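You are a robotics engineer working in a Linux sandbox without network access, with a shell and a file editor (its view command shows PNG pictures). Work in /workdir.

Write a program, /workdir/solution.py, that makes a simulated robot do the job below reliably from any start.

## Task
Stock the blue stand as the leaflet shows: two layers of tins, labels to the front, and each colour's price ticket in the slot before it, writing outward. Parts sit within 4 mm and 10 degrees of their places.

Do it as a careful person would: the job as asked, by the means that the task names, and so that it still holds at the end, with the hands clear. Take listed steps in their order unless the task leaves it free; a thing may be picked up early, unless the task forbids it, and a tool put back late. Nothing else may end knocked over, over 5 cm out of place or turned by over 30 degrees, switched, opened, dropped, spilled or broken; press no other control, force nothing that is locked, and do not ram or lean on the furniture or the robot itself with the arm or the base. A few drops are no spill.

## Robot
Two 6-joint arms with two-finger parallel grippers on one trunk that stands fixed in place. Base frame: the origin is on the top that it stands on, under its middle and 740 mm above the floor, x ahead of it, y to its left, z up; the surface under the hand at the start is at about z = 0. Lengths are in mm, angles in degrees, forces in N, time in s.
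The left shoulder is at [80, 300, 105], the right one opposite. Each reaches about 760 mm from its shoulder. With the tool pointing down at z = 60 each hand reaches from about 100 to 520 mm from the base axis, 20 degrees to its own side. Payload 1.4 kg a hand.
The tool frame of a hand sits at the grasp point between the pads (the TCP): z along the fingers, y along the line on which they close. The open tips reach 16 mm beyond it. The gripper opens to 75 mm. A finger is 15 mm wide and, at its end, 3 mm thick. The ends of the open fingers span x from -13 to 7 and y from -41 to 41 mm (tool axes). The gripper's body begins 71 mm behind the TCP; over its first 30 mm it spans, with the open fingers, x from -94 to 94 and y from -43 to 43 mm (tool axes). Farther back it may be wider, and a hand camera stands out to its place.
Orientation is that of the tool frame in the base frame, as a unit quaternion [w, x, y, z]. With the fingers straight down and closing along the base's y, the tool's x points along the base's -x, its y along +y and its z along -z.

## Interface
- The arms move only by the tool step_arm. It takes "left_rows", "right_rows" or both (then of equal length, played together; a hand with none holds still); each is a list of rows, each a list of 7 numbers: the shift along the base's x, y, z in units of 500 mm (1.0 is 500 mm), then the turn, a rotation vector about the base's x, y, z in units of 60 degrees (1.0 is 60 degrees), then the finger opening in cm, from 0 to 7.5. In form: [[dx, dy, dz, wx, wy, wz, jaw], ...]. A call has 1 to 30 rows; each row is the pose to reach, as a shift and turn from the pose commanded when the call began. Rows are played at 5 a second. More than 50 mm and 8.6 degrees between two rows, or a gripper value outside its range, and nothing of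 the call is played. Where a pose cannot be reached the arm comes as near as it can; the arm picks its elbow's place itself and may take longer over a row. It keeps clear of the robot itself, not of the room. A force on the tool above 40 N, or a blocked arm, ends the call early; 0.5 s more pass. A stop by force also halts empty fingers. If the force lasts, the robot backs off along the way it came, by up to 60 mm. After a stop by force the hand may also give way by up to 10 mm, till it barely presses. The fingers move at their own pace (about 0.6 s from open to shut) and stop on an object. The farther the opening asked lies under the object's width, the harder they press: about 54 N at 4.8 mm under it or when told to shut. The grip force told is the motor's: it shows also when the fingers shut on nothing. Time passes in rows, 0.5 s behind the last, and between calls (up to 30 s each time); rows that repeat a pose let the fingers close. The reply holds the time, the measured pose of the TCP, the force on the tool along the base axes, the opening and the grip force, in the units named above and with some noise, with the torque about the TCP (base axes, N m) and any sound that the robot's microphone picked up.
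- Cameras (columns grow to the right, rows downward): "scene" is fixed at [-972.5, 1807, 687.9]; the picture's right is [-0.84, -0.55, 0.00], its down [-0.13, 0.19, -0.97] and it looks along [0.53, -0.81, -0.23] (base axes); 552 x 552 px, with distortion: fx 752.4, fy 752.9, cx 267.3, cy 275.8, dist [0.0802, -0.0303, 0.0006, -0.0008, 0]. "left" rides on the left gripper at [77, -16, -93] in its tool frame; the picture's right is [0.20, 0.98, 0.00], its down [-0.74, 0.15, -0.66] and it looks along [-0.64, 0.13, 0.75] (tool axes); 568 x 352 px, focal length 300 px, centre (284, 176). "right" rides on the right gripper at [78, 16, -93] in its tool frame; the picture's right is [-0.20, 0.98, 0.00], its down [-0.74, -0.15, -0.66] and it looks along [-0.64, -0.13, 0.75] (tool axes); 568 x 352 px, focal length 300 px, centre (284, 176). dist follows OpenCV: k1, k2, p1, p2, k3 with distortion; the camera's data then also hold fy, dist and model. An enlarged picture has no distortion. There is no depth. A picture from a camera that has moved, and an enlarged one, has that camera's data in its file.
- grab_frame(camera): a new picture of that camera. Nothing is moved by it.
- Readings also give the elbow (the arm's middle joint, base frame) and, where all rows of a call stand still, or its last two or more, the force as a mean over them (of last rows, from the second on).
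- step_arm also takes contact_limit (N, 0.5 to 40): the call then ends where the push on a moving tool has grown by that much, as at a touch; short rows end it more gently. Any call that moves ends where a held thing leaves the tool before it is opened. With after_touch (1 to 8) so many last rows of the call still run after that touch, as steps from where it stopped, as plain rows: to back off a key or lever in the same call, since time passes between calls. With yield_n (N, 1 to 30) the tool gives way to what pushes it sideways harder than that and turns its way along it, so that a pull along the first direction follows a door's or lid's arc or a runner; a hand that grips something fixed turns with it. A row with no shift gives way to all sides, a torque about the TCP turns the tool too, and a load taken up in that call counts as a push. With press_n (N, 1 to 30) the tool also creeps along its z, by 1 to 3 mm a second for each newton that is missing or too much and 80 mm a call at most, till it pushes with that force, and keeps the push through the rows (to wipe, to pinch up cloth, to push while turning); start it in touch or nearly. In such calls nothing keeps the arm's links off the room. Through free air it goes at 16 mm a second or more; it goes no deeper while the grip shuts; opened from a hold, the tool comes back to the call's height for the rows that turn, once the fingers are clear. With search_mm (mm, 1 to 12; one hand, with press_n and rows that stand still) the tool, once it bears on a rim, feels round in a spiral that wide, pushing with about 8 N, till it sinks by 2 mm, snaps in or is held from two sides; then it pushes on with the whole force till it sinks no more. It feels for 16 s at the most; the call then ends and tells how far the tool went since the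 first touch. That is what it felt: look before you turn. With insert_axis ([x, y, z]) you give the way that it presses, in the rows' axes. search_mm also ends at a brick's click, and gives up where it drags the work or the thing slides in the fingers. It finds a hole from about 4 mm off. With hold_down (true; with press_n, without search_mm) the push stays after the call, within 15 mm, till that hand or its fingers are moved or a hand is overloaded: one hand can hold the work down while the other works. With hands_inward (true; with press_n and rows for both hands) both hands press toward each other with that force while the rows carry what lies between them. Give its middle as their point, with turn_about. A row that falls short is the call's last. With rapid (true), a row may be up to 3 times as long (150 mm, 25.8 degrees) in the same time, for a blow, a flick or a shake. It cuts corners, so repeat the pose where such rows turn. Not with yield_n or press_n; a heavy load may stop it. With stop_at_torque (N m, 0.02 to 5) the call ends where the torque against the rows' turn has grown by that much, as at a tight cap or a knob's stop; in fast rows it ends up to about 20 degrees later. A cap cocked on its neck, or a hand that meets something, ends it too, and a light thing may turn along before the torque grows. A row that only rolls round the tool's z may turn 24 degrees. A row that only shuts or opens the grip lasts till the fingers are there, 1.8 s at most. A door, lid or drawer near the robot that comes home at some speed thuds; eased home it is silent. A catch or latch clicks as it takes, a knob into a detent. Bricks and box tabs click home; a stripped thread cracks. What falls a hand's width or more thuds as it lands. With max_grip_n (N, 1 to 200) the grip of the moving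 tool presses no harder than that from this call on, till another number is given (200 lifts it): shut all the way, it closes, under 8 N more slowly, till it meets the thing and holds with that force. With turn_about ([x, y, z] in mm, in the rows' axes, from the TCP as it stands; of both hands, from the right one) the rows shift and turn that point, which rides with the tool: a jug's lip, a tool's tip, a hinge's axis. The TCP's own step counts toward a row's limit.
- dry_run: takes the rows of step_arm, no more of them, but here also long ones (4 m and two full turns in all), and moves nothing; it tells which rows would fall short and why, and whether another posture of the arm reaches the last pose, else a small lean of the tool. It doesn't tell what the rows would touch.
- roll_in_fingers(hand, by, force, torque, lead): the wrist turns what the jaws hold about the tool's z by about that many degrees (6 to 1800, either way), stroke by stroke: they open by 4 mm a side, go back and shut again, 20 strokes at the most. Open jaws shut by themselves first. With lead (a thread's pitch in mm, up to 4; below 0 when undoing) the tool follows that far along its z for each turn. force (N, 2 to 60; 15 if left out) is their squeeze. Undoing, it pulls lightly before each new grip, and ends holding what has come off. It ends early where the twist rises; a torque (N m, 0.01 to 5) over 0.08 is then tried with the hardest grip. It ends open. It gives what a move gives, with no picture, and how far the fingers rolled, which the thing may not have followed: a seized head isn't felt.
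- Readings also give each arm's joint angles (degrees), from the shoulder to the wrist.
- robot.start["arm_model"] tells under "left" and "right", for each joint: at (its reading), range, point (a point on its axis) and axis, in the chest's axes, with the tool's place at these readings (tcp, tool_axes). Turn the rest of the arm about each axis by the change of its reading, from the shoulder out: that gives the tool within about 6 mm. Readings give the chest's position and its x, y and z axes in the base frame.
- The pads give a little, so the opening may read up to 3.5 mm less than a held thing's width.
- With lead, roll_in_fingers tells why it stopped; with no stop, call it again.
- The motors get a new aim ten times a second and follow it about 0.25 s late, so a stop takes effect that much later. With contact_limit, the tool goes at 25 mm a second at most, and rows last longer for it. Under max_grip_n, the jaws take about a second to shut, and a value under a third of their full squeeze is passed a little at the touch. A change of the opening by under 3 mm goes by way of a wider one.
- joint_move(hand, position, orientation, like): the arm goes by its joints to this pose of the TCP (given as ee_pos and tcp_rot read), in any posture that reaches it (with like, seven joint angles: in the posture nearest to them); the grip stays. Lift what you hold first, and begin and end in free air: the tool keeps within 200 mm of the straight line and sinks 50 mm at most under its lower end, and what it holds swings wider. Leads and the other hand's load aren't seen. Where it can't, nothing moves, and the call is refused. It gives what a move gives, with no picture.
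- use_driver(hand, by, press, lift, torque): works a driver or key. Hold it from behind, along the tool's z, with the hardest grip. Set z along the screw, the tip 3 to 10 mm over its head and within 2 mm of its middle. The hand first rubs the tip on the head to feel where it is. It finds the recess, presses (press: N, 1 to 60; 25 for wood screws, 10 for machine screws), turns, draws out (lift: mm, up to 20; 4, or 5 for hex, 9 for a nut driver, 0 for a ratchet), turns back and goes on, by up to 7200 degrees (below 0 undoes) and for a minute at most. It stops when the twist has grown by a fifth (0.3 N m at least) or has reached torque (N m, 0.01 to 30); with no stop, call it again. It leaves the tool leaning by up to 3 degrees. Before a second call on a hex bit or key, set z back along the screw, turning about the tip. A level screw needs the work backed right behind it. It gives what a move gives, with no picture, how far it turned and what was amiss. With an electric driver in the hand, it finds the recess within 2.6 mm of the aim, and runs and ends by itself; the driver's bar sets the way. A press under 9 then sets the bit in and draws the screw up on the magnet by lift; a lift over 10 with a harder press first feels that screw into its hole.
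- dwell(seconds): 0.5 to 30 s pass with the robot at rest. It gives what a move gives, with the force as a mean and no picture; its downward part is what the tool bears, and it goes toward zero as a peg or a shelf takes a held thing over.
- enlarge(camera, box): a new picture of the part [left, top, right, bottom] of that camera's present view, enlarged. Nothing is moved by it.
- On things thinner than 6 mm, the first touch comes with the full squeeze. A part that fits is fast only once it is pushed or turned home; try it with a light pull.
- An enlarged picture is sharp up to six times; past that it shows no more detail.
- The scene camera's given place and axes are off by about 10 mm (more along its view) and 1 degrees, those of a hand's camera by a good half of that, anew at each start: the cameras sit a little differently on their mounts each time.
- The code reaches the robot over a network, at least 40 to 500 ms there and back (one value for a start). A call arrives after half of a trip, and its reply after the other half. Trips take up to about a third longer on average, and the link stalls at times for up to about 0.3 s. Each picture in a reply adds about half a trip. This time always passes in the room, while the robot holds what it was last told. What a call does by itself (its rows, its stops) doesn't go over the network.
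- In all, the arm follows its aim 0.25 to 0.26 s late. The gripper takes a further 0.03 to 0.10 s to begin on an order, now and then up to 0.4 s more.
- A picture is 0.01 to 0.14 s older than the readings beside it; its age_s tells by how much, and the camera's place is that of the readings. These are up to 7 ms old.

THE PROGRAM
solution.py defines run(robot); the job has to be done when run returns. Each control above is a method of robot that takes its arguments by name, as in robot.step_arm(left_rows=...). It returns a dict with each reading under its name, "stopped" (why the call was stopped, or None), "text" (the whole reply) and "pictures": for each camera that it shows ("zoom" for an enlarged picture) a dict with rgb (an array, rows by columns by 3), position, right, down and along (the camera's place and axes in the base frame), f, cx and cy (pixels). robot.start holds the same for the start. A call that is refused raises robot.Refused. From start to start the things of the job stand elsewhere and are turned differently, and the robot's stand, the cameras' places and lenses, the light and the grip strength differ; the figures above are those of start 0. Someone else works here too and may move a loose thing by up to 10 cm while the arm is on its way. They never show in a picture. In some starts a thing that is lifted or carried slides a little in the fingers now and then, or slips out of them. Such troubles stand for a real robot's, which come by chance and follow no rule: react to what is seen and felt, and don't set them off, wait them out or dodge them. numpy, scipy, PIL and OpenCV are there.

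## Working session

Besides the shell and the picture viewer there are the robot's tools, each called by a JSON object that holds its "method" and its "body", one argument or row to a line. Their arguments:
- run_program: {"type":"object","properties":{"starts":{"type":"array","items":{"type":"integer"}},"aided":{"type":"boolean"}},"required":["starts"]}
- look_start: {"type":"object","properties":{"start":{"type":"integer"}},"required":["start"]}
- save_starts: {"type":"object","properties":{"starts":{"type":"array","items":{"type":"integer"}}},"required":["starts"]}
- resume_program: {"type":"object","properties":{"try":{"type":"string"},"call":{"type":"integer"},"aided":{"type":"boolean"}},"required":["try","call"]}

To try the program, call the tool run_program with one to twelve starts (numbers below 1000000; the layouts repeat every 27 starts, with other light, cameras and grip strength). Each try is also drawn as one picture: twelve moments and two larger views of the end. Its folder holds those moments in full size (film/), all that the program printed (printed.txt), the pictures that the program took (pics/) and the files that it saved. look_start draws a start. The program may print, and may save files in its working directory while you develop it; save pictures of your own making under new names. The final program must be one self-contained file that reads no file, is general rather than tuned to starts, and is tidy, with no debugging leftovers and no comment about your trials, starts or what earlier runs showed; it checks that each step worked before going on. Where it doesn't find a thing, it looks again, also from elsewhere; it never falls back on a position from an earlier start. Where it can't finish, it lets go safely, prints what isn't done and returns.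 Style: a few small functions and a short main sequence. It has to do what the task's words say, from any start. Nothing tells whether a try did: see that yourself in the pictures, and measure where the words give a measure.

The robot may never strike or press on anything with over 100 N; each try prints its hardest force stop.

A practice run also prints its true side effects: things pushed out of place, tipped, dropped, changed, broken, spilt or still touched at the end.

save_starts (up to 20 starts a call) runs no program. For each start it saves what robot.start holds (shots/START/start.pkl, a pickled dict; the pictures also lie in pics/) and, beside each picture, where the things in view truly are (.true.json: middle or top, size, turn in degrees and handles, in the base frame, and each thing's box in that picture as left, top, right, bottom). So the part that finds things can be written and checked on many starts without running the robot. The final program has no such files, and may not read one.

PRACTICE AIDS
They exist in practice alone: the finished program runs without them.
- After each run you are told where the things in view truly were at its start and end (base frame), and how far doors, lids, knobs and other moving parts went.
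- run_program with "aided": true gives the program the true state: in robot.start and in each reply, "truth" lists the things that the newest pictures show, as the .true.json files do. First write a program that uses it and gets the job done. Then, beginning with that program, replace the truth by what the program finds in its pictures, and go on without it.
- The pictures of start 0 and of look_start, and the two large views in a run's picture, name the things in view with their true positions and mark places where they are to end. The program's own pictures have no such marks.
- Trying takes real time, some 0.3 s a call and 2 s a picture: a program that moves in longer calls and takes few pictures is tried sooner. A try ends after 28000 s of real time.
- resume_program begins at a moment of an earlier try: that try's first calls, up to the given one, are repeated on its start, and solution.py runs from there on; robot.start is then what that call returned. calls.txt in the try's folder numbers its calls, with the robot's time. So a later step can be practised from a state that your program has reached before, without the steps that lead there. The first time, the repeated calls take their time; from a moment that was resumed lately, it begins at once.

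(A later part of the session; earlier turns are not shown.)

```bash
cd /workdir && cat src/b_vision.py src/c_things.py
```

```text
# ---------------------------------------------------------------- solids (convex, as rows of planes)

def box(low, high):
    return grid(*zip(low, high))


def prism(profile, *ys):
    """The corners at both ends of a profile in x and z."""
    return np.array([[(x, y, z) for x, z in profile] for y in ys], float)


def hull(points):
    return np.unique(ConvexHull(np.reshape(points, (-1, 3))).equations.round(7), axis=0)


def block(low, high):
    return hull(box(low, high))


def placed(T, solids):
    return [solid @ inv(T) for solid in solids]


def distance(solids, points):
    """From each point to the nearest solid; a little short near corners."""
    flat = np.c_[points.reshape(-1, 3), np.ones(points.size // 3)].astype(np.float32)
    solids = [s.astype(np.float32) for s in solids]
    parts = [np.min([(s @ part.T).max(0) for s in solids], 0) for part in np.array_split(flat, len(flat) // 8000 + 1)]
    return np.concatenate(parts).reshape(points.shape[:-1])


def first_hit(solids, rays):
    """How far rays from the origin get, in multiples of their length."""
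    nearest = np.full(rays.size // 3, np.inf)
    for s in solids:
        slope = s[:, :3] @ rays.reshape(-1, 3).T + 1e-12
        t = -s[:, 3:] / slope
        enter, leave = np.where(slope < 0, t, 0).max(0), np.where(slope > 0, t, np.inf).min(0)
        nearest = np.where(enter < leave, np.minimum(enter, nearest), nearest)
    return nearest.reshape(rays.shape[:-1])


def segment(a, b, step):
    """Points along a line and the direction at each, as rows of six."""
    n = int(norm(b - a) / step) + (norm(b - a) > 2)
    return np.array([np.r_[a + (b - a) * (k + .5) / n, (b - a) / norm(b - a)] for k in range(n)]).reshape(-1, 6)


def outline(corners, step):
    return np.vstack([segment(a, b, step) for a, b in zip(corners, np.roll(corners, -1, 0))])


def wires(ends, step):
    """All edges of a prism."""
    return np.vstack([outline(end, step) for end in ends] + [segment(a, b, 1.3 * step) for a, b in zip(*ends)])


def tinted(edges, colour):
    """Edges with the colour weights of the step expected across them (zeros: any step)."""
    return np.c_[edges, np.broadcast_to(colour, (len(edges), 3))]


# ---------------------------------------------------------------- fitting models to pictures

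def camera_pose(data):
    return pose(Rotation.from_matrix(np.transpose([data['right'], data['down'], data['along']])).as_matrix(), data['position'])


class Picture:
    """A hand camera's picture, white-balanced on the grey hand. M always is a model's pose in this camera's frame."""

    def __init__(self, data, camera, hand):
        rgb, self.camera, self.hand = np.array(data['rgb'], np.float32), camera, hand
        self.f, self.centre, self.size = data['f'], np.array([data['cx'], data['cy']]) - .5, np.array(rgb.shape[1::-1])
        spots = grid(*(np.arange(4, n, 8) for n in self.size))
        rgb /= np.median(sample(rgb, spots[np.isfinite(first_hit(hand, self.rays(spots)))]), 0) + 3
        self.rgb = rgb * 170 / np.percentile(rgb[::4, ::4].mean(-1), 90)

    def pixels(self, points):
        return points[..., :2] / np.maximum(points[..., 2:], 1) * self.f + self.centre

    def rays(self, pixels):
        return np.concatenate([(pixels - self.centre) / self.f, np.ones_like(pixels[..., :1])], -1)

    def inside(self, pixels, rim=2):
        return ((pixels >= rim) & (pixels <= self.size - 1 - rim)).all(-1)

    def across(self, M, edges):
        """Where a model's edge points show, and the unit normals there."""
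        at = self.pixels(apply(M, edges[:, :3]))
        along = self.pixels(apply(M, edges[:, :3] + .5 * edges[:, 3:6])) - at
        return at, along[:, ::-1] * [1, -1] / (norm(along)[:, None] + 1e-9)

    def unhidden(self, points, solids, rim=0):
        """Which points (camera frame) show, with that many pixels to spare."""
        at = self.pixels(points)
        shown = self.inside(at) & (points[..., 2] > 20)
        around = at[shown] + rim * np.array([[[1, 0]], [[-1, 0]], [[0, 1]], [[0, -1]]])[:4 if rim else 1]
        shown[shown] = (first_hit(solids, self.rays(around)) > points[shown][:, 2]).all(0)
        return shown


def sample(image, pixels):
    flat = pixels.reshape(-1, pixels.shape[-2], 2).astype(np.float32)
    values = cv2.remap(image, flat, None, cv2.INTER_LINEAR, borderMode=cv2.BORDER_REPLICATE)
    return values.reshape(pixels.shape[:-1] + image.shape[2:])


def spread(*deviations):
    """Covariance of a pose from its deviations: three in mm, three in degrees."""
    return np.diag((np.array(deviations) * np.repeat([1, DEG], 3)) ** 2)


def blur_for(picture, M, covariance, points):
    """By how many pixels the points in view may be off."""
    probes = apply(M @ from_vector(RNG.multivariate_normal(np.zeros(6), covariance, 30)), points)
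    seen = picture.inside(picture.pixels(probes.mean(0))) & (probes[..., 2].min(0) > 20)
    return np.median(norm(picture.pixels(probes).std(0))[seen]) if seen.any() else 0


def search(score, covariance, blurs, count):
    """Cross-entropy search, from coarse to fine, for the move with the best score(moves, blur, mean)."""
    mean, scatter, weight = np.zeros(6), covariance, np.linalg.inv(covariance)
    for k, blur in enumerate(blurs):
        moves = RNG.multivariate_normal(mean, scatter, count if k else 5 * count)
        scores = score(moves, blur, mean) - .003 * (moves @ weight * moves).sum(1)
        best = moves[np.argsort(-scores)[:25]]
        mean, scatter = best.mean(0), 1.3 * np.cov(best.T) + .03 * scatter
    return mean


def strength(steps, weights):
    return np.where(weights.any(-1), (steps * weights).sum(-1), .6 * norm(steps))


def seek(picture, M, edges_at, covariance):
    """Bring a model's edges near to the steps in the picture."""
    def score(moves, blur, mean):
        edges = edges_at(M @ from_vector(mean))[::2]
        if len(edges) < 5:
            return np.zeros(len(moves))
        normal = picture.across(M @ from_vector(mean), edges)[1] * blur
        at, image = picture.pixels(apply(M @ from_vector(moves), edges[:, :3])), cv2.GaussianBlur(picture.rgb, (0, 0), blur)
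        return np.tanh(strength(sample(image, at + normal) - sample(image, at - normal), edges[:, 6:]) / 30).mean(-1)
    doubt = blur_for(picture, M, covariance, edges_at(M)[:, :3])
    return M @ from_vector(search(score, covariance, np.geomspace(np.clip(doubt / 2, 1.5, 7), 1.2, 7), 250))


def find_edges(picture, M, edges, reach):
    """Look along each edge's normal for its step."""
    at, normal = picture.across(M, edges)
    steps = np.arange(-reach - 3, reach + 3.1, .5)
    line = at[:, None] + steps[:, None] * normal[:, None]
    colours = sum(sample(picture.rgb, line + k * normal[:, None, ::-1] * [1, -1]) for k in (-.8, 0, .8)) / 3
    height = strength(2 * gaussian_filter1d(colours, 1.4, axis=1, order=1), edges[:, None, 6:])
    peak = (height > np.roll(height, 1, 1)) & (height >= np.roll(height, -1, 1)) & (height > 3)
    peak &= picture.inside(line, 1) & (abs(steps) <= reach)
    row, k = np.arange(len(at)), (peak * np.minimum(height, 20) * (1 - .5 * abs(steps) / reach)).argmax(1)
    a, b, c = (height[row, k + i] for i in (-1, 0, 1))
    offset = steps[k] + .25 * (a - c) / np.minimum(a - 2 * b + c, -1e-6)
    return peak[row, k], at + normal * offset[:, None], normal


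def refine(picture, M, edges_at, prior, covariance, reaches):
    """Fit M to a model's edges. Gives the pose, what the picture tells of it, and which edges fit."""
    weight = np.linalg.inv(covariance)
    for reach in reaches:
        edges = edges_at(M)
        if len(edges) < 10:
            return M, np.zeros((6, 6)), np.zeros(1, bool)
        found, target, normal = find_edges(picture, M, edges, reach)
        for _ in range(3):
            points = apply(M, edges[:, :3])
            error = ((target - picture.pixels(points)) * normal).sum(1)
            push = np.c_[normal, -(normal * points[:, :2]).sum(1) / points[:, 2]] * picture.f / points[:, 2:] @ M[:3, :3]
            J = np.c_[push, np.cross(edges[:, :3], push)]
            trust = found / (1 + (4 * error / reach) ** 2)
            information = J.T * trust @ J
            gradient = J.T @ (trust * error) - weight @ to_vector(inv(prior) @ M)
            M = M @ from_vector(np.linalg.solve(information + weight, gradient))
    return M, information, found & (abs(error) < .6 + .15 * picture.f / points[:, 2])


def silhouette(picture, M, solids, edges, colour):
    """Those edges that bound the solids in the picture, with the step expected there."""
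    at, normal = picture.across(M, edges)
    hits = first_hit(placed(M, solids), picture.rays(at + np.array([1.5, -1.5, .1, -.1])[:, None, None] * normal))
    depth, clear = apply(M, edges[:, :3])[:, 2], np.isinf(hits)
    keep = (clear[0] != clear[1]) & (clear[2] | clear[3]) & (abs(hits[:2].min(0) - depth) < .06 * depth)
    return tinted(edges, np.outer(np.where(clear[0], -1, 1), colour))[keep]


# ---------------------------------------------------------------- the stand: its frame is the world's
# The origin lies on the table under the middle of the row, x points to the back and y to the left.

FLOOR, RAIL_TOP, SLOT_X, WALL_Y, PITCH = 18, 21, -72.5, 224.3, 55.5
SLOT_YS = PITCH * np.array([3, 1, -1, -3])
BLUE, DARK = np.array([-1, 0, 1]), -np.ones(3) / 3
SIDE_WALL = ([(-59.6, 19), (-59.6, 41.2), (20.3, 49.4), (63, 49.4), (63, 19)],
             [(20.3, 49.4), (50.4, 84), (63, 84), (63, 49.4)])
BLUE_PARTS = [  # the ticket rail, two guide strips, the cap of the back, the side walls
    prism([(-80.8, 0), (-80.8, RAIL_TOP), (-63, RAIL_TOP), (-63, 20)], -240, 240),
    prism([(-37.8, 18.8), (-37.8, 22.4), (-33, 22.4), (-30.8, 19.5)], -WALL_Y, WALL_Y),
    prism([(38.2, 19), (38.2, 22.2), (33, 22.2), (30, 18.2)], -WALL_Y, WALL_Y),
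    prism([(61, 85.9), (59.9, 87), (59.9, 97), (60.6, 97.8), (73.5, 97.8), (74.5, 97), (74.5, 86.5)], -239, 239),
] + [prism(profile, s * WALL_Y, s * 239.8) for profile in SIDE_WALL for s in (1, -1)]
BLUE_SOLIDS = [hull(part) for part in BLUE_PARTS]
BLUE_EDGES = np.vstack([wires(part, 6) for part in BLUE_PARTS])
SLOT = np.array([(-2.5, -34.25, 0), (2.5, -34.25, 0), (2.5, 34.25, 0), (-2.5, 34.25, 0)]) + (SLOT_X, 0, RAIL_TOP)
SLOT_EDGES = tinted(np.vstack([segment(SLOT[i - 1], SLOT[i], 2 if i % 2 else 10) + (0, y, 0, 0, 0, 0)
                               for y in SLOT_YS for i in range(4)]), DARK)
STAND_PATCHES = np.vstack(  # points with a weight for being blue
    [np.c_[grid([x], np.linspace(-215, 215, 15), [z]), [w] * 15] for x, z, w in (
        (-78, 20, 2), (-66, 20, 1), (-50, 18, -2), (-35, 21, 1), (-18, 18, -1), (18, 18, -1), (35, 21, 1),
        (50, 18, -1), (68, 98, 2), (-95, 0, -2))]
    + [np.c_[grid(np.linspace(-55, 15, 6), [y, -y], [z]), [w] * 12] for y, z, w in (
        (234, 44, 4), (200, 18, -2), (265, 30, -2))])


def stand_edges(picture, M, blockers):
    slots = SLOT_EDGES[picture.unhidden(apply(M, SLOT_EDGES[:, :3] + [0, 0, 1]), placed(M, BLUE_SOLIDS[3:]))]
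    edges = BLUE_EDGES[picture.inside(picture.pixels(apply(M, BLUE_EDGES[:, :3])))]
    edges = np.vstack([silhouette(picture, M, BLUE_SOLIDS, edges, BLUE), slots])
    return edges[picture.unhidden(apply(M, edges[:, :3]), blockers, 4)]


def fit_stand(picture, covariance, blockers):
    """The stand's pose, from a camera pose that is about as far off as the covariance says."""
    M = prior = inv(picture.camera)
    doubt = blur_for(picture, M, covariance, STAND_PATCHES[:, :3])
    if doubt > 6:
        blueness = picture.rgb @ BLUE / (picture.rgb.sum(-1) + 60)
        blue = np.clip((blueness - np.percentile(blueness, 30) - .09) * 25, 0, 1).astype(np.float32)

        def score(moves, blur, mean):
            at = picture.pixels(apply(prior @ from_vector(moves), STAND_PATCHES[:, :3]))
            return sample(cv2.GaussianBlur(blue, (0, 0), blur), at) * picture.inside(at) @ STAND_PATCHES[:, 3] / 100
        M = M @ from_vector(search(score, covariance, np.geomspace(min(doubt / 3, 9), 1.2, 10), 800))
    return refine(picture, M, lambda M: stand_edges(picture, M, blockers), prior, covariance, (8, 5, 3, 2, 2))


# ---------------------------------------------------------------- tins and tickets (the front of each faces its -x)

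COLOURS = 'green', 'red', 'yellow', 'orange'  # from left to right, as on the leaflet
TINTS = np.array([(-.75, 1.1, -.35), (1, -.6, -.4), (.4, .6, -1), (1, -.5, -.5)])
TIN_HALF, TIN_RADIUS, LABEL_RADIUS, LABEL_HALF, TRAY = 43.75, 26.5, 26.2, 40.1, 4
LEVELS = np.array([TRAY, FLOOR, FLOOR + 2 * TIN_HALF]) + TIN_HALF  # of a tin's middle: tray, first and second layer
AROUND = np.arange(0, 360, 5) * DEG
PULL_TURNS, PULL_Z = np.array([-1.2, -.6, 0, .6]), 41.5  # of each kind's ring pull against its label
PULL_SIDE = [(13.7, 2), (12.4, 6), (9.3, 8.6), (4.4, 9.1), (-3, 8.7), (-10.5, 7.3), (-19.5, 3.9), (-21.4, 0)]
PULL = outline(np.array([(x, s * y, PULL_Z) for s in (1, -1) for x, y in PULL_SIDE[::s]]), 3)


def kinds(rgb, palette):
    """For each colour the kind that it belongs to, or -1. A palette has hues, their widths, least saturations and values."""
    hue, saturation, value = cv2.cvtColor(rgb.reshape(1, -1, 3), cv2.COLOR_RGB2HSV)[0].T
    off = abs((hue[:, None] - palette[0] + 180) % 360 - 180)
    _, width, pale, dark = np.array(palette)[:, off.argmin(1)]
    return np.where((off.min(1) < width) & (saturation > pale) & (value > dark), off.argmin(1), -1).reshape(rgb.shape[:-1])


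def wall(azimuth, z, radius=LABEL_RADIUS):
    azimuth, z = np.broadcast_arrays(azimuth, z)
    return np.stack([-radius * np.cos(azimuth), -radius * np.sin(azimuth), z], -1)


def ring(azimuths, z, radius=LABEL_RADIUS):
    return np.c_[wall(azimuths, z, radius), wall(azimuths + np.pi / 2, 0, 1)]


def seam(azimuth, zs):
    return np.c_[wall(azimuth, zs), np.tile([0, 0, 1], (len(zs), 1))]


def field(*corners):
    """The outline of a pale field on a label, from corners given by the way round the tin and the height."""
    round_, z, _, onward, up, _ = outline(np.c_[corners, np.zeros(len(corners))], 2.5).T
    azimuths = round_ / LABEL_RADIUS
    return np.c_[wall(azimuths, z), wall(azimuths + np.pi / 2, up, onward)]


def oblong(left, right, low, high):
    return field((left, high), (right, high), (right, low), (left, low))


PANELS = np.vstack([oblong(-70.7, -40, -18, 32), oblong(41.9, 70, -18, 4.2)])
TITLE, DISC = oblong(-25.6, 25.6, 19.7, 34.7), field(*np.c_[np.sin(AROUND[::2]), np.cos(AROUND[::2])] * 15.8 - (0, 4))


def facing(points, eye):
    """The cosine at which points on a tin's wall are seen."""
    return ((eye - points) * points * [1, 1, 0]).sum(-1) / norm(eye - points) / LABEL_RADIUS


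def on_stand(T):
    return abs(T[0, 3]) < 60 and abs(T[1, 3]) < WALL_Y


def yaw(T):
    return np.arctan2(T[1, 0], T[0, 0])


def grips(depth, tilts, azimuths):
    """Tool poses in a thing's frame, by tilt and azimuth."""
    return shift(z=depth) @ grip(np.array(azimuths) * DEG, np.array(tilts)[:, None] * DEG)


class Thing:
    """A tin or a ticket, as it is or as it shall be."""

    def __init__(self, kind, T):
        self.kind, self.pose, self.tries = kind, T, 0

    def __str__(self):
        return '%s %s at y %d, z %d' % (COLOURS[self.kind], type(self).__name__.lower(), *self.pose[1:3, 3])

    def solids(self):
        return placed(self.pose, [self.SOLID])

    def like(self, other):
        return type(self) is type(other) and self.kind == other.kind

    def near(self, T, mm, degrees=180):
        off = to_vector(inv(T) @ self.pose)
        return norm(off[:2]) < mm and abs(off[2]) < max(mm, 4) and norm(off[3:]) <= degrees * DEG

    def sits(self, goal):
        """Whether it is at the goal; the more tries that has cost, the more of the tolerance may be used."""
        return self.like(goal) and self.near(goal.pose, *np.multiply(self.TOLERANCE, min(.62 + .03 * goal.tries, .92)))

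    def fit(self, picture, prior, covariance, blockers, least=25):
        """Find the pose near the prior one; tells whether the picture bears it out."""
        def edges_at(M):
            edges = self.edges(picture, M)
            return edges[picture.unhidden(apply(M, edges[:, :3]), blockers, 2)]
        M = inv(picture.camera) @ prior
        if len(edges_at(M)) < least:
            return False
        M, _, good = refine(picture, seek(picture, M, edges_at, covariance), edges_at, M, covariance, (4, 3, 2))
        if good.sum() > least and good.mean() > .5:
            self.pose = picture.camera @ M
            return True
        return False


class Tin(Thing):
    SOLID = hull([wall(AROUND[::6], z, 27.5) for z in (-TIN_HALF, TIN_HALF)])
    SKIN, FOOT = wall(*grid(AROUND[::9], [-TIN_HALF, 0, TIN_HALF]).T, 27.5), shift(z=-TIN_HALF)
    GRIPS = grips(TIN_HALF - 22, [-50, -30, -15, 0, 10, 20, 28, 36, 50], np.arange(0, 360, 10))
    GRIP_COSTS = np.array([8, 2.5, 1.2, .6, .2, 0, .4, 1.2, 8])[:, None]
    COUNT, TURNS, WIDTH, OPENING, TOLERANCE = 4, 36, 53, 75, (4, 10)
    PALETTE = [150, 2, 46, 27], [30] * 4, [.25, .55, .62, .62], [25] * 4
    RESTING, HELD = spread(3, 3, 1, .5, .5, 4), spread(2, 2, 3, 2, 2, 3)  # how far off it may be
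    AREA, SLANT = grid(np.arange(-170, 200, 40), np.outer([1, -1], np.arange(270, 490, 40)).ravel(), [91]), (0, 0, .55)

    def at_rest(self):
        """The nearest pose in which it stands upright."""
        x, y, z = self.pose[:3, 3]
        return shift(x, y, LEVELS[1 + (z > 100)] if on_stand(self.pose) else LEVELS[0]) @ turn(2, yaw(self.pose))

    def way_out(self, T, solids):
        """Shifts that lead from resting at T into free air: on the stand forward first, and off a lone neighbour."""
        if not on_stand(T):
            return np.array([(0, 0, 6), (0, 0, 35), (0, 0, 70), (0, 0, 105)])
        left, right = distance(solids, T[:3, 3] + [(0, 38, -30), (0, -38, -30)]) < 0
        aside = 10 * (int(right) - int(left))
        if T[2, 3] < 100:
            return np.array([(0, 0, 6), (-22, aside, 9), (-22, aside, 55), (-22, aside, 102)])
        return np.array([(0, 0, 5), (-22, aside, 9), (-48, aside, 14), (-72, aside, 25)])

    def edges(self, picture, M):
        eye, tint = inv(M)[:3, 3], TINTS[self.kind]
        rims = [ring(AROUND, s * (TIN_HALF - .55), TIN_RADIUS) for s in (1, -1)]
        plain = [rim[(facing(rim[:, :3], eye) < 0) == (s * eye[2] > TIN_HALF)] for rim, s in zip(rims, (1, -1))]
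        if norm(eye[:2]) > .3 * norm(eye):
            middle, half = np.arctan2(-eye[1], -eye[0]), np.arccos(LABEL_RADIUS / norm(eye[:2]))
            plain += [seam(middle + s * half, np.arange(-38, 39, 3)) for s in (1, -1)]
        label = tinted(np.vstack([ring(AROUND, -LABEL_HALF), ring(AROUND, LABEL_HALF) * [1, 1, 1, -1, -1, -1], PANELS,
                                  TITLE if self.kind < 2 else DISC]), tint)
        pull = (PULL.reshape(-1, 3) @ turn(2, PULL_TURNS[self.kind])[:3, :3].T).reshape(-1, 6)
        over_rim = pull[:, :3] + (eye - pull[:, :3]) * (TIN_HALF - PULL_Z) / max(eye[2] - PULL_Z, .1)
        return np.vstack([tinted(np.vstack(plain), 0), label[facing(label[:, :3], eye) > .25],
                          tinted(pull[norm(over_rim[:, :2]) < 24], (0, .3, .7))])

    def gripped(self, hold):
        """The pads bring the tin to their middle."""
        return hold @ shift(y=inv(hold)[1, 3])

    def read(self, picture, blockers):
        """The tin that stands here: its kind from the label's colour, its turn from the ring pull. None if unclear."""
        M = inv(picture.camera) @ self.pose
        points = wall(*grid(AROUND, np.arange(0, 39, 4)).T)
        points = apply(M, points[facing(points, inv(M)[:3, 3]) > .25])
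        points = points[picture.unhidden(points, blockers, 2)]
        if len(points) < 30 or picture.unhidden(apply(M, PULL[:, :3]), blockers).mean() < .85:
            return None
        votes = np.bincount(kinds(sample(picture.rgb, picture.pixels(points)), self.PALETTE) + 1, minlength=5)[1:]
        match = match_pull(picture, M)
        if votes.max() < max(.15 * len(points), .75 * votes.sum()) or match.max() < .35:
            return None
        tin = Tin(votes.argmax(), self.pose @ turn(2, AROUND[match.argmax()] - PULL_TURNS[votes.argmax()]))
        return tin if tin.fit(picture, tin.pose, spread(2, 2, 2, .4, .4, 3), blockers) else None


def find_lids(picture, z):
    """Where round lids show at this height: a ring filter on the picture's plan view."""
    camera, ahead = picture.camera[:3, 3], picture.camera[:3, 2]
    if camera[2] < z + 40:
        return []
    corner = camera[:2] + ahead[:2] * min((camera[2] - z) / max(-ahead[2], .1), 250) - 240
    points = apply(inv(picture.camera), grid(corner[0] + np.arange(480), corner[1] + np.arange(480), [z])).reshape(480, 480, 3)
    coarse = points[2::4, 2::4]
    shown = np.kron(picture.unhidden(coarse, picture.hand) & (norm(coarse) < min(2.4 * (camera[2] - z), 450)), np.ones((4, 4)))
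    down, right = np.gradient(cv2.GaussianBlur(np.log(sample(picture.rgb, picture.pixels(points)) + 25), (0, 0), .7), axis=(0, 1))
    grain = ((down + 1j * right) ** 2).sum(-1)
    offsets = np.arange(-29, 30)[:, None] + 1j * np.arange(-29, 30)
    hoop = np.clip(2.2 - abs(abs(offsets) - 26), 0, 1)
    cover = fftconvolve(shown, hoop, 'same') / hoop.sum()
    score = fftconvolve(grain / (abs(grain) + .004) * shown, hoop * np.exp(-2j * np.angle(offsets)), 'same').real
    score *= (cover > .7) / np.maximum(cover, .7) / hoop.sum()
    return [shift(*(corner + at), z - TIN_HALF) for at in np.argwhere((score == maximum_filter(score, 41)) & (score > .4))]


def detail(image):
    return cv2.GaussianBlur(image, (0, 0), 1) - cv2.GaussianBlur(image, (0, 0), 5)


def match_pull(picture, M):
    """How well the lid matches a ring pull turned by each of the angles AROUND."""
    drawn = np.zeros((91, 91), np.float32)
    cv2.fillPoly(drawn, [np.rint(45 + 2 * PULL[:, 1::-1]).astype(np.int32)], 1)
    cv2.circle(drawn, (45, 54), 13, 0, -1)
    cv2.circle(drawn, (45, 21), 6, 0, -1)
    span = np.arange(-26.5, 27, .5)
    lid = sample(picture.rgb[..., 2], picture.pixels(apply(M, grid(span, span, [PULL_Z]))).reshape(len(span), len(span), 2))
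    lid, drawn = np.tanh(8 * detail(np.log(lid + 20))), detail(drawn)
    turned = [cv2.warpAffine(drawn, cv2.getRotationMatrix2D((45, 45), angle / DEG, 1), (91, 91)) for angle in AROUND]
    return np.array([cv2.matchTemplate(lid, one, cv2.TM_CCORR).max() for one in turned]) / abs(drawn).sum()


class Ticket(Thing):
    CORNERS = prism([(-1.5, -23), (1.5, -23), (1.5, 23), (-1.5, 23)], -33, 33)
    SOLID, EDGES = hull(CORNERS), wires(CORNERS, 1.2)
    SKIN, FOOT = grid([0], [-33, 0, 33], [-23, 0, 23]), shift(z=-23)
    GRIPS = grips(21, [-20, -10, 0, 10, 20, 30, 38, 45], [-90, 90])
    GRIP_COSTS = np.array([2, 1, .3, 0, .2, .8, 1.5, 2.5])[:, None]
    COUNT, TURNS, WIDTH, OPENING, TOLERANCE = 1, 1, 3, 18, (8, 22)  # in its slot, it is free to lean
    PALETTE = [172, -2, 48, 29], [20, 14, 10, 9], [.25, .45, .55, .62], [35, 45, 60, 90]
    RESTING, HELD = spread(2, 2.5, 1, 1, 3, 2), spread(1, 2, 2, 3, 1, 1)
    AREA, SLANT = grid(np.arange(-230, -80, 35), np.arange(-210, 211, 35), [45]), (.4, 0, .45)
    LEVEL, LEAN = 29, -5 * DEG  # it goes into a slot leaning forward, which keeps the hand off the tins

    def at_rest(self):
        x, y, _ = apply(self.pose, [(0, 0, -15)])[0]
        lean = turn(1, self.LEAN * (abs(x - SLOT_X) < 8))
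        return shift(x, y, self.LEVEL - 15) @ lean @ turn(2, yaw(self.pose)) @ shift(z=15)

    def way_out(self, T, solids):
        forward = T[0, 2] < -.03
        return np.array([(-.5, 0, 18), (-.5, 0, 21), (-10, 0, 60), (-25, 0, 105)]) * [forward, 1, 1]

    def edges(self, picture, M):
        edges = self.EDGES[apply(picture.camera @ M, self.EDGES[:, :3])[:, 2] > RAIL_TOP + 3]
        return silhouette(picture, M, [self.SOLID], edges, TINTS[self.kind])

    def gripped(self, hold):
        """The pads lay the ticket flat between them."""
        across = np.sign(hold[0, 1]) * np.eye(3)[0]
        down = hold[:3, 2] * [0, 1, 1] / norm(hold[1:3, 2])
        return pose(np.c_[np.cross(across, down), across, down], hold[:3, 3] * [0, 1, 1])

    def read(self, picture, blockers):
        """This ticket, fitted and with its written face as its front. None if unclear."""
        if not self.fit(picture, self.pose, spread(6, 6, .7, .5, 1.5, 25), blockers, 50):
            return None
        M = inv(picture.camera) @ self.pose
        eye, face = inv(M)[:3, 3], apply(M, grid([0], np.arange(-26, 27), np.arange(-2, 18)))
        colours = sample(picture.rgb, picture.pixels(face))
        ink = np.log(colours.sum(1) + 20).std()
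        if (abs(eye[0]) < .3 * norm(eye) or not picture.unhidden(face, blockers, 3).all() or .11 < ink < .16
                or (kinds(colours, self.PALETTE) == self.kind).mean() < .4):
            return None
        return Ticket(self.kind, self.pose @ turn(2, np.pi * ((eye[0] > 0) == (ink > .14))))


def find_tickets(picture):
    """A ticket for each patch of a ticket's colour, not yet checked."""
    colours, found = kinds(cv2.GaussianBlur(picture.rgb, (0, 0), 1), Ticket.PALETTE), []
    for kind in range(4):
        mask = cv2.morphologyEx(np.uint8(colours == kind), cv2.MORPH_OPEN, np.ones((3, 3)))
        _, _, sizes, middles = cv2.connectedComponentsWithStats(cv2.morphologyEx(mask, cv2.MORPH_CLOSE, np.ones((5, 5))))
        for area, ray in zip(sizes[1:, 4], picture.rays(middles[1:]) @ picture.camera[:3, :3].T):
            depth = (picture.camera[2, 3] - Ticket.LEVEL - 8) / max(-ray[2], .01)
            x, y, _ = picture.camera[:3, 3] + depth * ray
            if -330 < x < SLOT_X + 15 and abs(y) < 310 and depth < 380 and 200 < area * (depth / picture.f) ** 2 < 4000:
                found.append(Ticket(kind, shift(x, y, Ticket.LEVEL)))
    return found
```

```bash
cd /workdir && cat src/d_arm.py src/e_plan.py
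```

```text
# ---------------------------------------------------------------- an arm: its calibration, its shape and its moves

class Trouble(Exception):
    pass


# What is calibrated: the arm's base in the world (6), joint offsets (6), the camera's seat (6),
# how the joints give under the hand's weight (6), and a tin's weight as a share of the hand's (1).
USUAL = np.r_[np.zeros(18), np.array([0, 1.7, 1.3, 2.3, 5.7, 2]) * DEG / 1000, .25]
DOUBT = np.r_[40, 80, 1.5, np.array([.5, .6, 4, .1, .8, .8, 3, 3, 3]) * DEG, 6, 6, 6, np.full(3, .6 * DEG),
              np.array([.1, 1.5, 1.5, 3, 3, 3]) * DEG / 1000, .15]
WOBBLE = spread(.7, .7, .7, .2, .2, .2)  # of the camera, about its calibrated pose
PLAY = np.array([.13, .25, .16, .23, .31, .15]) * DEG  # by which friction keeps each joint behind its aim
SAG = np.array([0, 1.2, 1.45, 7.7, 7, 9]) * DEG / 1000  # of each joint per mm of a tin's lever
PARKED = np.array([0, -45, 90, 90, 0, 0]) * DEG

FINGER = [(x, r, z, r) for z, r, xs in ((13, 2.5, (-8, 2)), (0, 3, (-14, 4)), (-15, 4, (-20, 5)), (-30, 6, (-28, -10, 5)),
                                        (-48, 8, (-45, -20, 4)), (-68, 11, (-78, -50, -22, 5))) for x in xs]
HAND = [(x, y, -78, 12) for x in (-84, -44, -5) for y in (-30, 30)] + [
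    (-44, 0, -105, 31), (-44, 0, -138, 31), (-44, 0, -170, 32), (-81, 0, -98, 17), (85, -18, -103, 19), (35, -9, -120, 10)]
FOREARM = np.array([(0, 0, 0, 55), (0, 0, 85, 45), (0, 0, 170, 45)])
JOINT_BOX = np.array([(0, 0, 0, 50), (-67, -12, 52, 30), (-67, 12, 52, 30)]
                     + [(x, y, z, 14) for x in (-54, -81) for y, z in ((-16, 76), (-9, 87), (0, 90), (9, 87), (16, 76))])


def levers(frames, point):
    """The lever of a weight at this point of the tool about each joint."""
    at = apply(frames[-1], [point])[..., 0, :]
    return np.stack([(np.cross(at - F[..., :3, 3], [0, 0, -1]) * F[..., :3, axis]).sum(-1)
                     for F, (_, axis) in zip(frames, CHAIN)], -1)


def wobble(M):
    """The camera's wobble as a covariance of the pose M of what it sees."""
    carry = to_vector(inv(M) @ from_vector(np.eye(6) * 1e-5) @ M).T * 1e5
    return carry @ WOBBLE @ carry.T


class Arm:
    """Angles and poses are the true ones, in the world's frame, unless they are called readings or aims."""

    def __init__(self, robot, name):
        self.robot, self.name, self.side = robot, name, 1 if name == 'left' else -1
        self.nominal = shift(60, 300 * self.side, 105)
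        self.held, self.hold, self.origin = None, None, None  # the thing, the tool's pose in its frame, where it stood
        self.jaw, self.opening, self.way_out = 75, 75, []
        self.sights, self.params, self.covariance, self.touch_up = [], USUAL, np.eye(len(USUAL)), np.eye(4)
        self.read(robot.start)
        self.aim = self.reading
        self.seat = inv(links(self.nominal, self.reading)[-1]) @ camera_pose(robot.start['pictures'][name])
        self.develop(robot.start['pictures'][name])

    def read(self, reply):
        w, *axis = reply[self.name + '_tcp_rot']
        self.reading = joints(self.nominal, pose(Rotation.from_quat(axis + [w]).as_matrix(), reply[self.name + '_ee_pos']))
        self.gap = reply[self.name + '_finger_gap']

    @property
    def load(self):
        return float(isinstance(self.held, Tin))

    @property
    def base(self):
        return self.touch_up @ self.base_for(self.params)

    @property
    def mount(self):
        return self.seat @ from_vector(self.params[12:18])

    @property
    def angles(self):
        return self.reading + self.error(self.reading + self.params[6:12], self.load, self.params)

    @property
    def tool(self):
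        return links(self.base, self.angles)[-1]

    @property
    def parked(self):
        return abs(self.angles - PARKED).max() < 8 * DEG

    def base_for(self, params):
        return from_vector(params[..., :6]) @ shift(-305, 50) @ self.nominal

    def error(self, angles, load, params):
        """How far the joints truly are beyond their readings."""
        frames = links(self.nominal, angles)
        weight = levers(frames, (-44, 0, -110)) + params[..., 24:] * load * levers(frames, (0, 0, 20))
        return params[..., 6:12] + params[..., 18:24] * weight

    def misfit(self, readings, loads, Ms):
        """How the stand's expected poses differ from the seen ones, and the derivatives by the parameters."""
        params = self.params + np.vstack([0 * DOUBT, np.diag(DOUBT) * 1e-4])[:, None]
        angles = readings + self.error(readings + params[..., 6:12], loads, params)
        cameras = links(self.base_for(params), angles)[-1] @ self.seat @ from_vector(params[..., 12:18])
        off = to_vector(inv(cameras @ Ms))
        return off[0], (off[1:] - off[0]).transpose(1, 2, 0) * 1e4

    def calibrate(self):
        readings, loads, Ms, weights = map(np.array, zip(*self.sights))
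        for _ in range(3 if len(Ms) < 20 else 1):
            off, J = self.misfit(readings, loads, Ms)
            trust = weights / (1 + off[:, None] @ weights @ off[..., None] / 20)
            self.covariance = np.linalg.inv(np.eye(len(USUAL)) + (J.transpose(0, 2, 1) @ trust @ J).sum(0))
            slope = (self.params - USUAL) / DOUBT + (off[:, None] @ trust @ J).sum(0)[0]
            self.params = self.params - self.covariance @ slope * DOUBT

    def develop(self, data):
        self.picture = Picture(data, self.tool @ self.mount, placed(inv(self.mount), self.hand_solids()))
        return self.picture

    def snap(self, things):
        """A picture. Where it shows the stand, that improves the calibration and sets the arm right hereabouts."""
        self.touch_up = np.eye(4)
        picture = self.develop(self.robot.grab_frame(camera=self.name)['pictures'][self.name])
        M = inv(picture.camera)
        J = self.misfit(self.reading[None], self.load, M)[1][0]
        doubt = J @ self.covariance @ J.T + wobble(M)
        M, information, good = fit_stand(picture, doubt, blockers(picture, things))
        if good.sum() > 40 and good.mean() > .55:
            weight = np.linalg.inv(4 * np.linalg.inv(information + 1e-3 * np.linalg.inv(doubt)) + wobble(M))
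            self.sights.append((self.reading, [self.load], M, weight))
            self.calibrate()
            self.touch_up = inv(self.tool @ self.mount @ M)
            picture.camera = inv(M)
        return picture

    def hand_solids(self):
        finger = np.vstack([box((-11, 0, 15), (5, 3, 16)), box((-80, 0, -80), (10, 20, -64))]) + [0, self.gap / 2, 0]
        return [hull(finger), hull(finger * [1, -1, 1]), block((-90, -60, -105), (0, 60, -72))]

    def spheres(self, angles, gap, carried=np.zeros((0, 3))):
        """Middles and radii of spheres that cover the arm from the elbow on, with what it carries."""
        frames, finger = links(self.base, angles), np.array(FINGER) + [0, gap / 2, 0, 0]
        hand = np.vstack([finger, finger * [1, -1, 1, 1], np.array(HAND) * [1, self.side, 1, 1]])
        parts = (frames[2], FOREARM), (frames[3], JOINT_BOX), (frames[-1], hand)
        middles = [apply(F, part[:, :3]) for F, part in parts] + [apply(frames[-1], carried)]
        return np.concatenate(middles, -2), np.r_[FOREARM[:, 3], JOINT_BOX[:, 3], hand[:, 3], np.zeros(carried.shape[-2])]

    def margin(self, angles):
        return np.minimum(margin(angles), margin(angles - self.params[6:12]))

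    def reach(self, T, pivot=None):
        """Angles for tool poses. Those out of reach lean outward about the pivot as little as will do."""
        pivot = (T[..., :3, 3] if pivot is None else pivot)[..., None, :]
        out = pivot - self.base[:3, 3]
        frame = pose(np.eye(3), pivot) @ turn(2, np.arctan2(out[..., 1], out[..., 0]))
        angles = joints(self.base, frame @ turn(1, -np.arange(0, 25, 3) * DEG) @ inv(frame) @ T[..., None, :, :])
        first = np.minimum(self.margin(angles), 2.5).argmax(-1)
        return np.take_along_axis(angles, first[..., None, None], -2)[..., 0, :]

    def play(self, aims, **options):
        start, T = links(self.nominal, self.aim)[-1], links(self.nominal, aims)[-1]
        rows = np.c_[(T - start)[:, :3, 3] / 500, to_vector(T @ inv(start))[:, 3:] / (60 * DEG), [self.jaw / 10] * len(T)]
        try:
            reply = self.robot.step_arm(**{self.name + '_rows': rows.tolist()}, **options)
        except self.robot.Refused as refusal:
            raise Trouble(refusal)
        self.read(reply)
        self.aim = self.reading if reply['stopped'] else aims[-1]
        if self.held and ('left the tool' in (reply['stopped'] or '') or self.gap < self.held.WIDTH / 3):
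            self.held.pose, self.held = self.origin, None
            raise Trouble('it slipped out of the fingers')
        if self.held:
            self.held.pose = self.tool @ inv(self.hold)
        if reply['stopped']:
            raise Trouble(reply['stopped'])

    def follow(self, path, pace=28, touching=False):
        """Go through these angles, easing in and out and leading each joint by its play and its sag."""
        path = np.vstack([self.angles, path])
        path = np.vstack([np.linspace(a, b, 8, endpoint=False) for a, b in zip(path, path[1:])] + [path[-1]])
        tools = links(self.base, path)[-1]
        steps = to_vector(inv(tools[:-1]) @ tools[1:])
        arc = np.r_[0, np.cumsum(np.maximum(norm(steps[:, :3]), 330 * norm(steps[:, 3:])) + 1e-9)]
        calls = int(arc[-1] / pace / 28) + 1
        share = np.linspace(0, 1, int(arc[-1] / pace / calls) + 3)
        for call in range(calls):
            along = arc[-1] * (call + share ** 2 * (3 - 2 * share)) / calls
            angles = np.transpose([np.interp(along, arc, column) for column in path.T])
            lead = PLAY * np.tanh(np.diff(angles, axis=0) / (.004 * DEG))
            load = self.load * (1 - touching * along[1:, None] / arc[-1])
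            lead -= SAG * load * levers(links(self.nominal, angles[1:]), (0, 0, 20))
            self.play(angles[1:] - self.error(angles[1:], self.load, self.params) + lead)
            if not touching:
                self.aim = self.reading + lead[-1] + np.clip((self.aim - self.reading - lead[-1]) / 2, -.1 * DEG, .1 * DEG)

    def move(self, T, pace, touching=False):
        self.follow(joints(self.base, T), pace, touching)

    def settle(self, T, within):
        """Bring the TCP this near to a place that it has been sent to."""
        for _ in range(3):
            miss = norm((self.tool - T)[:3, 3])
            if miss > 8:
                raise Trouble('something is in the way')
            if miss > within:
                self.move(T, 4)

    def withdraw(self):
        """Follow the way out from the last place of work, from the present height on."""
        higher = [angles for angles in self.way_out if links(self.base, angles)[-1][2, 3] > self.tool[2, 3] + 2]
        if higher:
            self.follow(higher, 13)
        self.way_out = []

    def set_jaw(self, opening):
        if opening != self.jaw:
            self.jaw = opening
            self.play(self.aim[None])


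def blockers(picture, things, but=None):
    """What may hide something in the picture, in the camera's frame."""
    near = [t for t in things if t is not but and norm(t.pose[:3, 3] - picture.camera[:3, 3]) < 600]
    return picture.hand + placed(inv(picture.camera), [solid for thing in near for solid in thing.solids()])


# ---------------------------------------------------------------- keeping clear of the room, and planning

FAR = 2000
ROOM = [block((-FAR, -FAR, -FAR), (FAR, FAR, 2)),  # the table, its side and back walls, the next display and its leaflet
        block((-FAR, -FAR, 0), (FAR, -509, FAR)), block((385, -FAR, 0), (FAR, FAR, FAR)),
        block((-180, 528, 0), (FAR, FAR, 150)), block((125, 590, 0), (FAR, FAR, 380)),
        hull(prism([(115, 0), (115, 95), (270, 355), (410, 355), (410, 0)], -225, 225)),  # the leaflet, the rack, the stand
        block((-260, -240, 0), (75, 240, 21)), block((60, -240, 0), (75, 240, 97))] + BLUE_SOLIDS[4:]
GOODS = block((-FAR, -FAR, 0), (FAR, FAR, 93))  # free moves stay above all that may stand on the table
UNSEEN = [block((-FAR, -FAR, 0), (FAR, FAR, 130)), block((-FAR, -FAR, 0), (FAR, -410, FAR)),
          block((80, -FAR, 0), (FAR, FAR, 320)), block((-FAR, 500, 0), (FAR, FAR, FAR))]  # till the stand is found
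POST = hull(prism([(60, 0), (45, 100), (-170, 800), (-280, 800), (-60, 0)], -50, 50))
PARKED_ARM = [hull([wall(AROUND[::6], z, 60) for z in (-105, 45)]), block((-220, -65, 130), (190, 65, 430)),
              hull(prism([(50, 0), (0, 130), (-220, 160), (-40, -40)], -55, 55))]


def obstacles(arm, things, but=None):
    """The room, the things, the camera post, this arm's foot and the other arm, parked."""
    robot = placed(arm.nominal, PARKED_ARM[:1]) + placed(shift(y=-600 * arm.side) @ arm.nominal, PARKED_ARM) + [POST]
    return (ROOM + placed(arm.base @ inv(arm.nominal), robot) + ([] if arm.sights else UNSEEN)
            + [solid for thing in things if thing is not but and thing is not arm.held for solid in thing.solids()])


def clearance(arm, angles, solids, gap, *carried):
    middles, radii = arm.spheres(angles, gap, *carried)
    return distance(solids, middles) - radii


def route(arm, goal, solids):
    """A clear path to the goal angles: straight if that will do, else a curve bent by two control points."""
    carried = [apply(inv(arm.hold), arm.held.SKIN)] if arm.held else []
    share = np.linspace(0, 1, 26)[:, None]
    straight, gap = arm.angles + share * (goal - arm.angles), max(arm.gap, arm.jaw)
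    first, last = clearance(arm, straight[[0, -1]], solids, gap, *carried).min(-1)
    needed = np.minimum(np.minimum(first + 60 * share, last + 60 * (1 - share)) - 1, 22)[:, 0]
    bends, scatter = np.zeros((1, 2, 6)), np.array([12, 16, 16, 20, 20, 25]) * DEG
    for _ in range(9):
        paths = straight + 3 * share * (1 - share) * ((1 - share) * bends[:, :1] + share * bends[:, 1:])
        short = np.maximum(needed - clearance(arm, paths, solids, gap, *carried).min(-1),
                           3 * (min(2, *arm.margin(straight[[0, -1]])) - arm.margin(paths))).clip(0)
        order = np.argsort(short.sum(1) + short.max(1) * 5 + 20 * norm(bends).sum(1))
        if short[order[0]].max() < 3:
            return paths[order[0]]
        best = bends[order[:5]]
        scatter = scatter if len(bends) == 1 else .55 * scatter + .45 * best.std(0)
        bends = np.r_[best[:1], best.mean(0) + scatter * RNG.normal(size=(50, 2, 6))]
    return None


def travel(arm, goal, things):
    """Go to the goal angles through free air, if need be by way of a high posture."""
    solids = obstacles(arm, things) + [GOODS]
    for high in [None] + [np.r_[swing, -25 * DEG, 80 * DEG, 80 * DEG, 0, goal[5]] for swing in (arm.angles[0], goal[0])]:
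        path = None if high is None else route(arm, high, solids)
        if path is not None:
            arm.follow(path)
        path = route(arm, goal, solids)
        if path is not None:
            return arm.follow(path)
    raise Trouble('there is no clear way')


def best_view(arm, targets, weights, things, taken, far, slant=Tin.SLANT):
    """Angles, unlike those taken, from which the camera sees most of the weighted targets; and which it sees.
    It is to be no farther from them than far, and off them along each axis by the share that slant gives."""
    angles = RNG.uniform([-80, -55, 30, 110, -45, -108], [80, 50, 135, 190, 45, 108], (4000, 6)) * DEG
    angles[:, 3] -= angles[:, 1] + angles[:, 2]
    tools = links(arm.base, angles)[-1]
    usable = (arm.margin(angles) > 4) & (tools[:, 2, 3] > 130)
    angles, cameras = angles[usable], tools[usable] @ arm.mount
    points = apply(inv(cameras), targets)
    seen = (norm(points) < far) & (abs(cameras[:, None, :3, 3] - targets) >= norm(points)[..., None] * slant).all(-1)
    seen &= arm.picture.inside(arm.picture.pixels(points), 30)
    seen[seen] = arm.picture.unhidden(points[seen], placed(inv(arm.mount), arm.hand_solids()), 20)
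    score = seen @ weights * np.prod([1 - np.exp(-2 * norm(angles - one) ** 2) for one in taken], 0)
    order = np.argsort(-score)[:400]
    clear = clearance(arm, angles[order], obstacles(arm, things) + [GOODS], arm.gap).min(-1) > 28
    return angles[order[clear.argmax()]] if clear.any() else PARKED, seen[order[clear.argmax()]]


def ways(arm, thing, T, holds, solids):
    """For a thing at rest at T with the tool at holds in its frame: the angles along which the
    open hand leaves it, and those along which the hand takes it away. Both begin at the grasp."""
    tools = T @ holds
    rise = np.array([0, 15, 38, max(55, 125 - T[2, 3] - thing.GRIPS[0, 0, 2, 3])])
    back = tools[..., None, :2, 2] * np.array([[0], [0], [0], [-rise[-1]]])
    shifts = np.vstack([[0, 0, 0], thing.way_out(T, solids)])
    foot = T[..., None, :3, 3] + shifts - [0, 0, 30]
    return (arm.reach(shift(back[..., 0], back[..., 1], rise) @ tools[..., None, :, :]),
            arm.reach(shift(*shifts.T) @ tools[..., None, :, :], foot))


def grip_costs(arm, thing, T, holds, solids, spare):
    """How awkward it is to take or leave the thing at T with each hold; infinite where it cannot be done."""
    costs = np.full(holds.shape[:-2], np.inf)
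    near = arm.margin(joints(arm.base, shift(z=np.array([-3, 9])) @ (T @ holds)[..., None, :, :])).min(-1)
    able = near > spare / 2
    if able.any():
        empty, laden = ways(arm, thing, T, holds[able], solids)
        room = clearance(arm, empty[:, [0, 2, 3]], solids, thing.OPENING).min((1, 2))
        laden_room = clearance(arm, laden[:, 1:], solids, thing.WIDTH, apply(inv(holds[able]), thing.SKIN)[:, None])
        laden_room[..., -len(thing.SKIN):] += 12
        room = np.minimum(room, laden_room.min((1, 2)))
        fit = (room > spare) & (arm.margin(np.concatenate([empty, laden], 1)).min(1) > spare / 2)
        costs[able] = np.where(fit, 6 * np.exp(-room.clip(0) / 5) + 3 * np.exp(-near[able] / 4), np.inf)
    return costs


class Plan:
    """The cheapest way to bring a thing to its place, if need be by setting it down at spots and taking it anew."""

    def __init__(self, arms, thing, place, spots, things, spare):
        self.arms, self.thing, self.things, self.spots, self.spare = arms, thing, things, [place] + spots, spare
        tables = np.array([[self.costs(arm, T, thing.GRIPS, spare) for T in self.spots] for arm in arms])
        tables = np.stack([np.roll(tables, -k, -1) for k in range(thing.TURNS)], 2)  # arm, spot, turn, tilt, azimuth
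        self.to_go = np.full(tables.shape[1:3], np.inf)
        for _ in range(4):
            self.to_go[0, 0] = 0
            self.held_costs = 4 + thing.GRIP_COSTS + (tables + self.to_go[..., None, None]).min((1, 2))
            self.to_go = (tables + self.held_costs[:, None, None]).min((0, 3, 4))
        self.to_go[0, 0] = 0

    def costs(self, arm, T, holds, spare):
        return grip_costs(arm, self.thing, T, holds, obstacles(arm, self.things, self.thing), spare)

    def taking(self):
        """The whole cost, and the arm and hold with which to take the thing where it is."""
        costs = self.held_costs + [self.costs(arm, self.thing.at_rest(), self.thing.GRIPS, self.spare) for arm in self.arms]
        costs += RNG.uniform(0, .05, costs.shape)
        arm, tilt, azimuth = np.unravel_index(costs.argmin(), costs.shape)
        return costs.min(), self.arms[arm], self.thing.GRIPS[tilt, azimuth]

    def leaving(self, arm):
        """Where to set the thing down, as the arm holds it now."""
        turns = turn(2, np.arange(self.thing.TURNS) * 2 * np.pi / self.thing.TURNS)
        for spare in .5, -3:
            costs = np.minimum(self.to_go, 99) + [self.costs(arm, T, turns @ arm.hold, spare) for T in self.spots]
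            if np.isfinite(costs.min()):
                spot, k = np.unravel_index(costs.argmin(), costs.shape)
                return self.spots[spot] @ turns[k]
        raise Trouble('there is nowhere to set it down')
```

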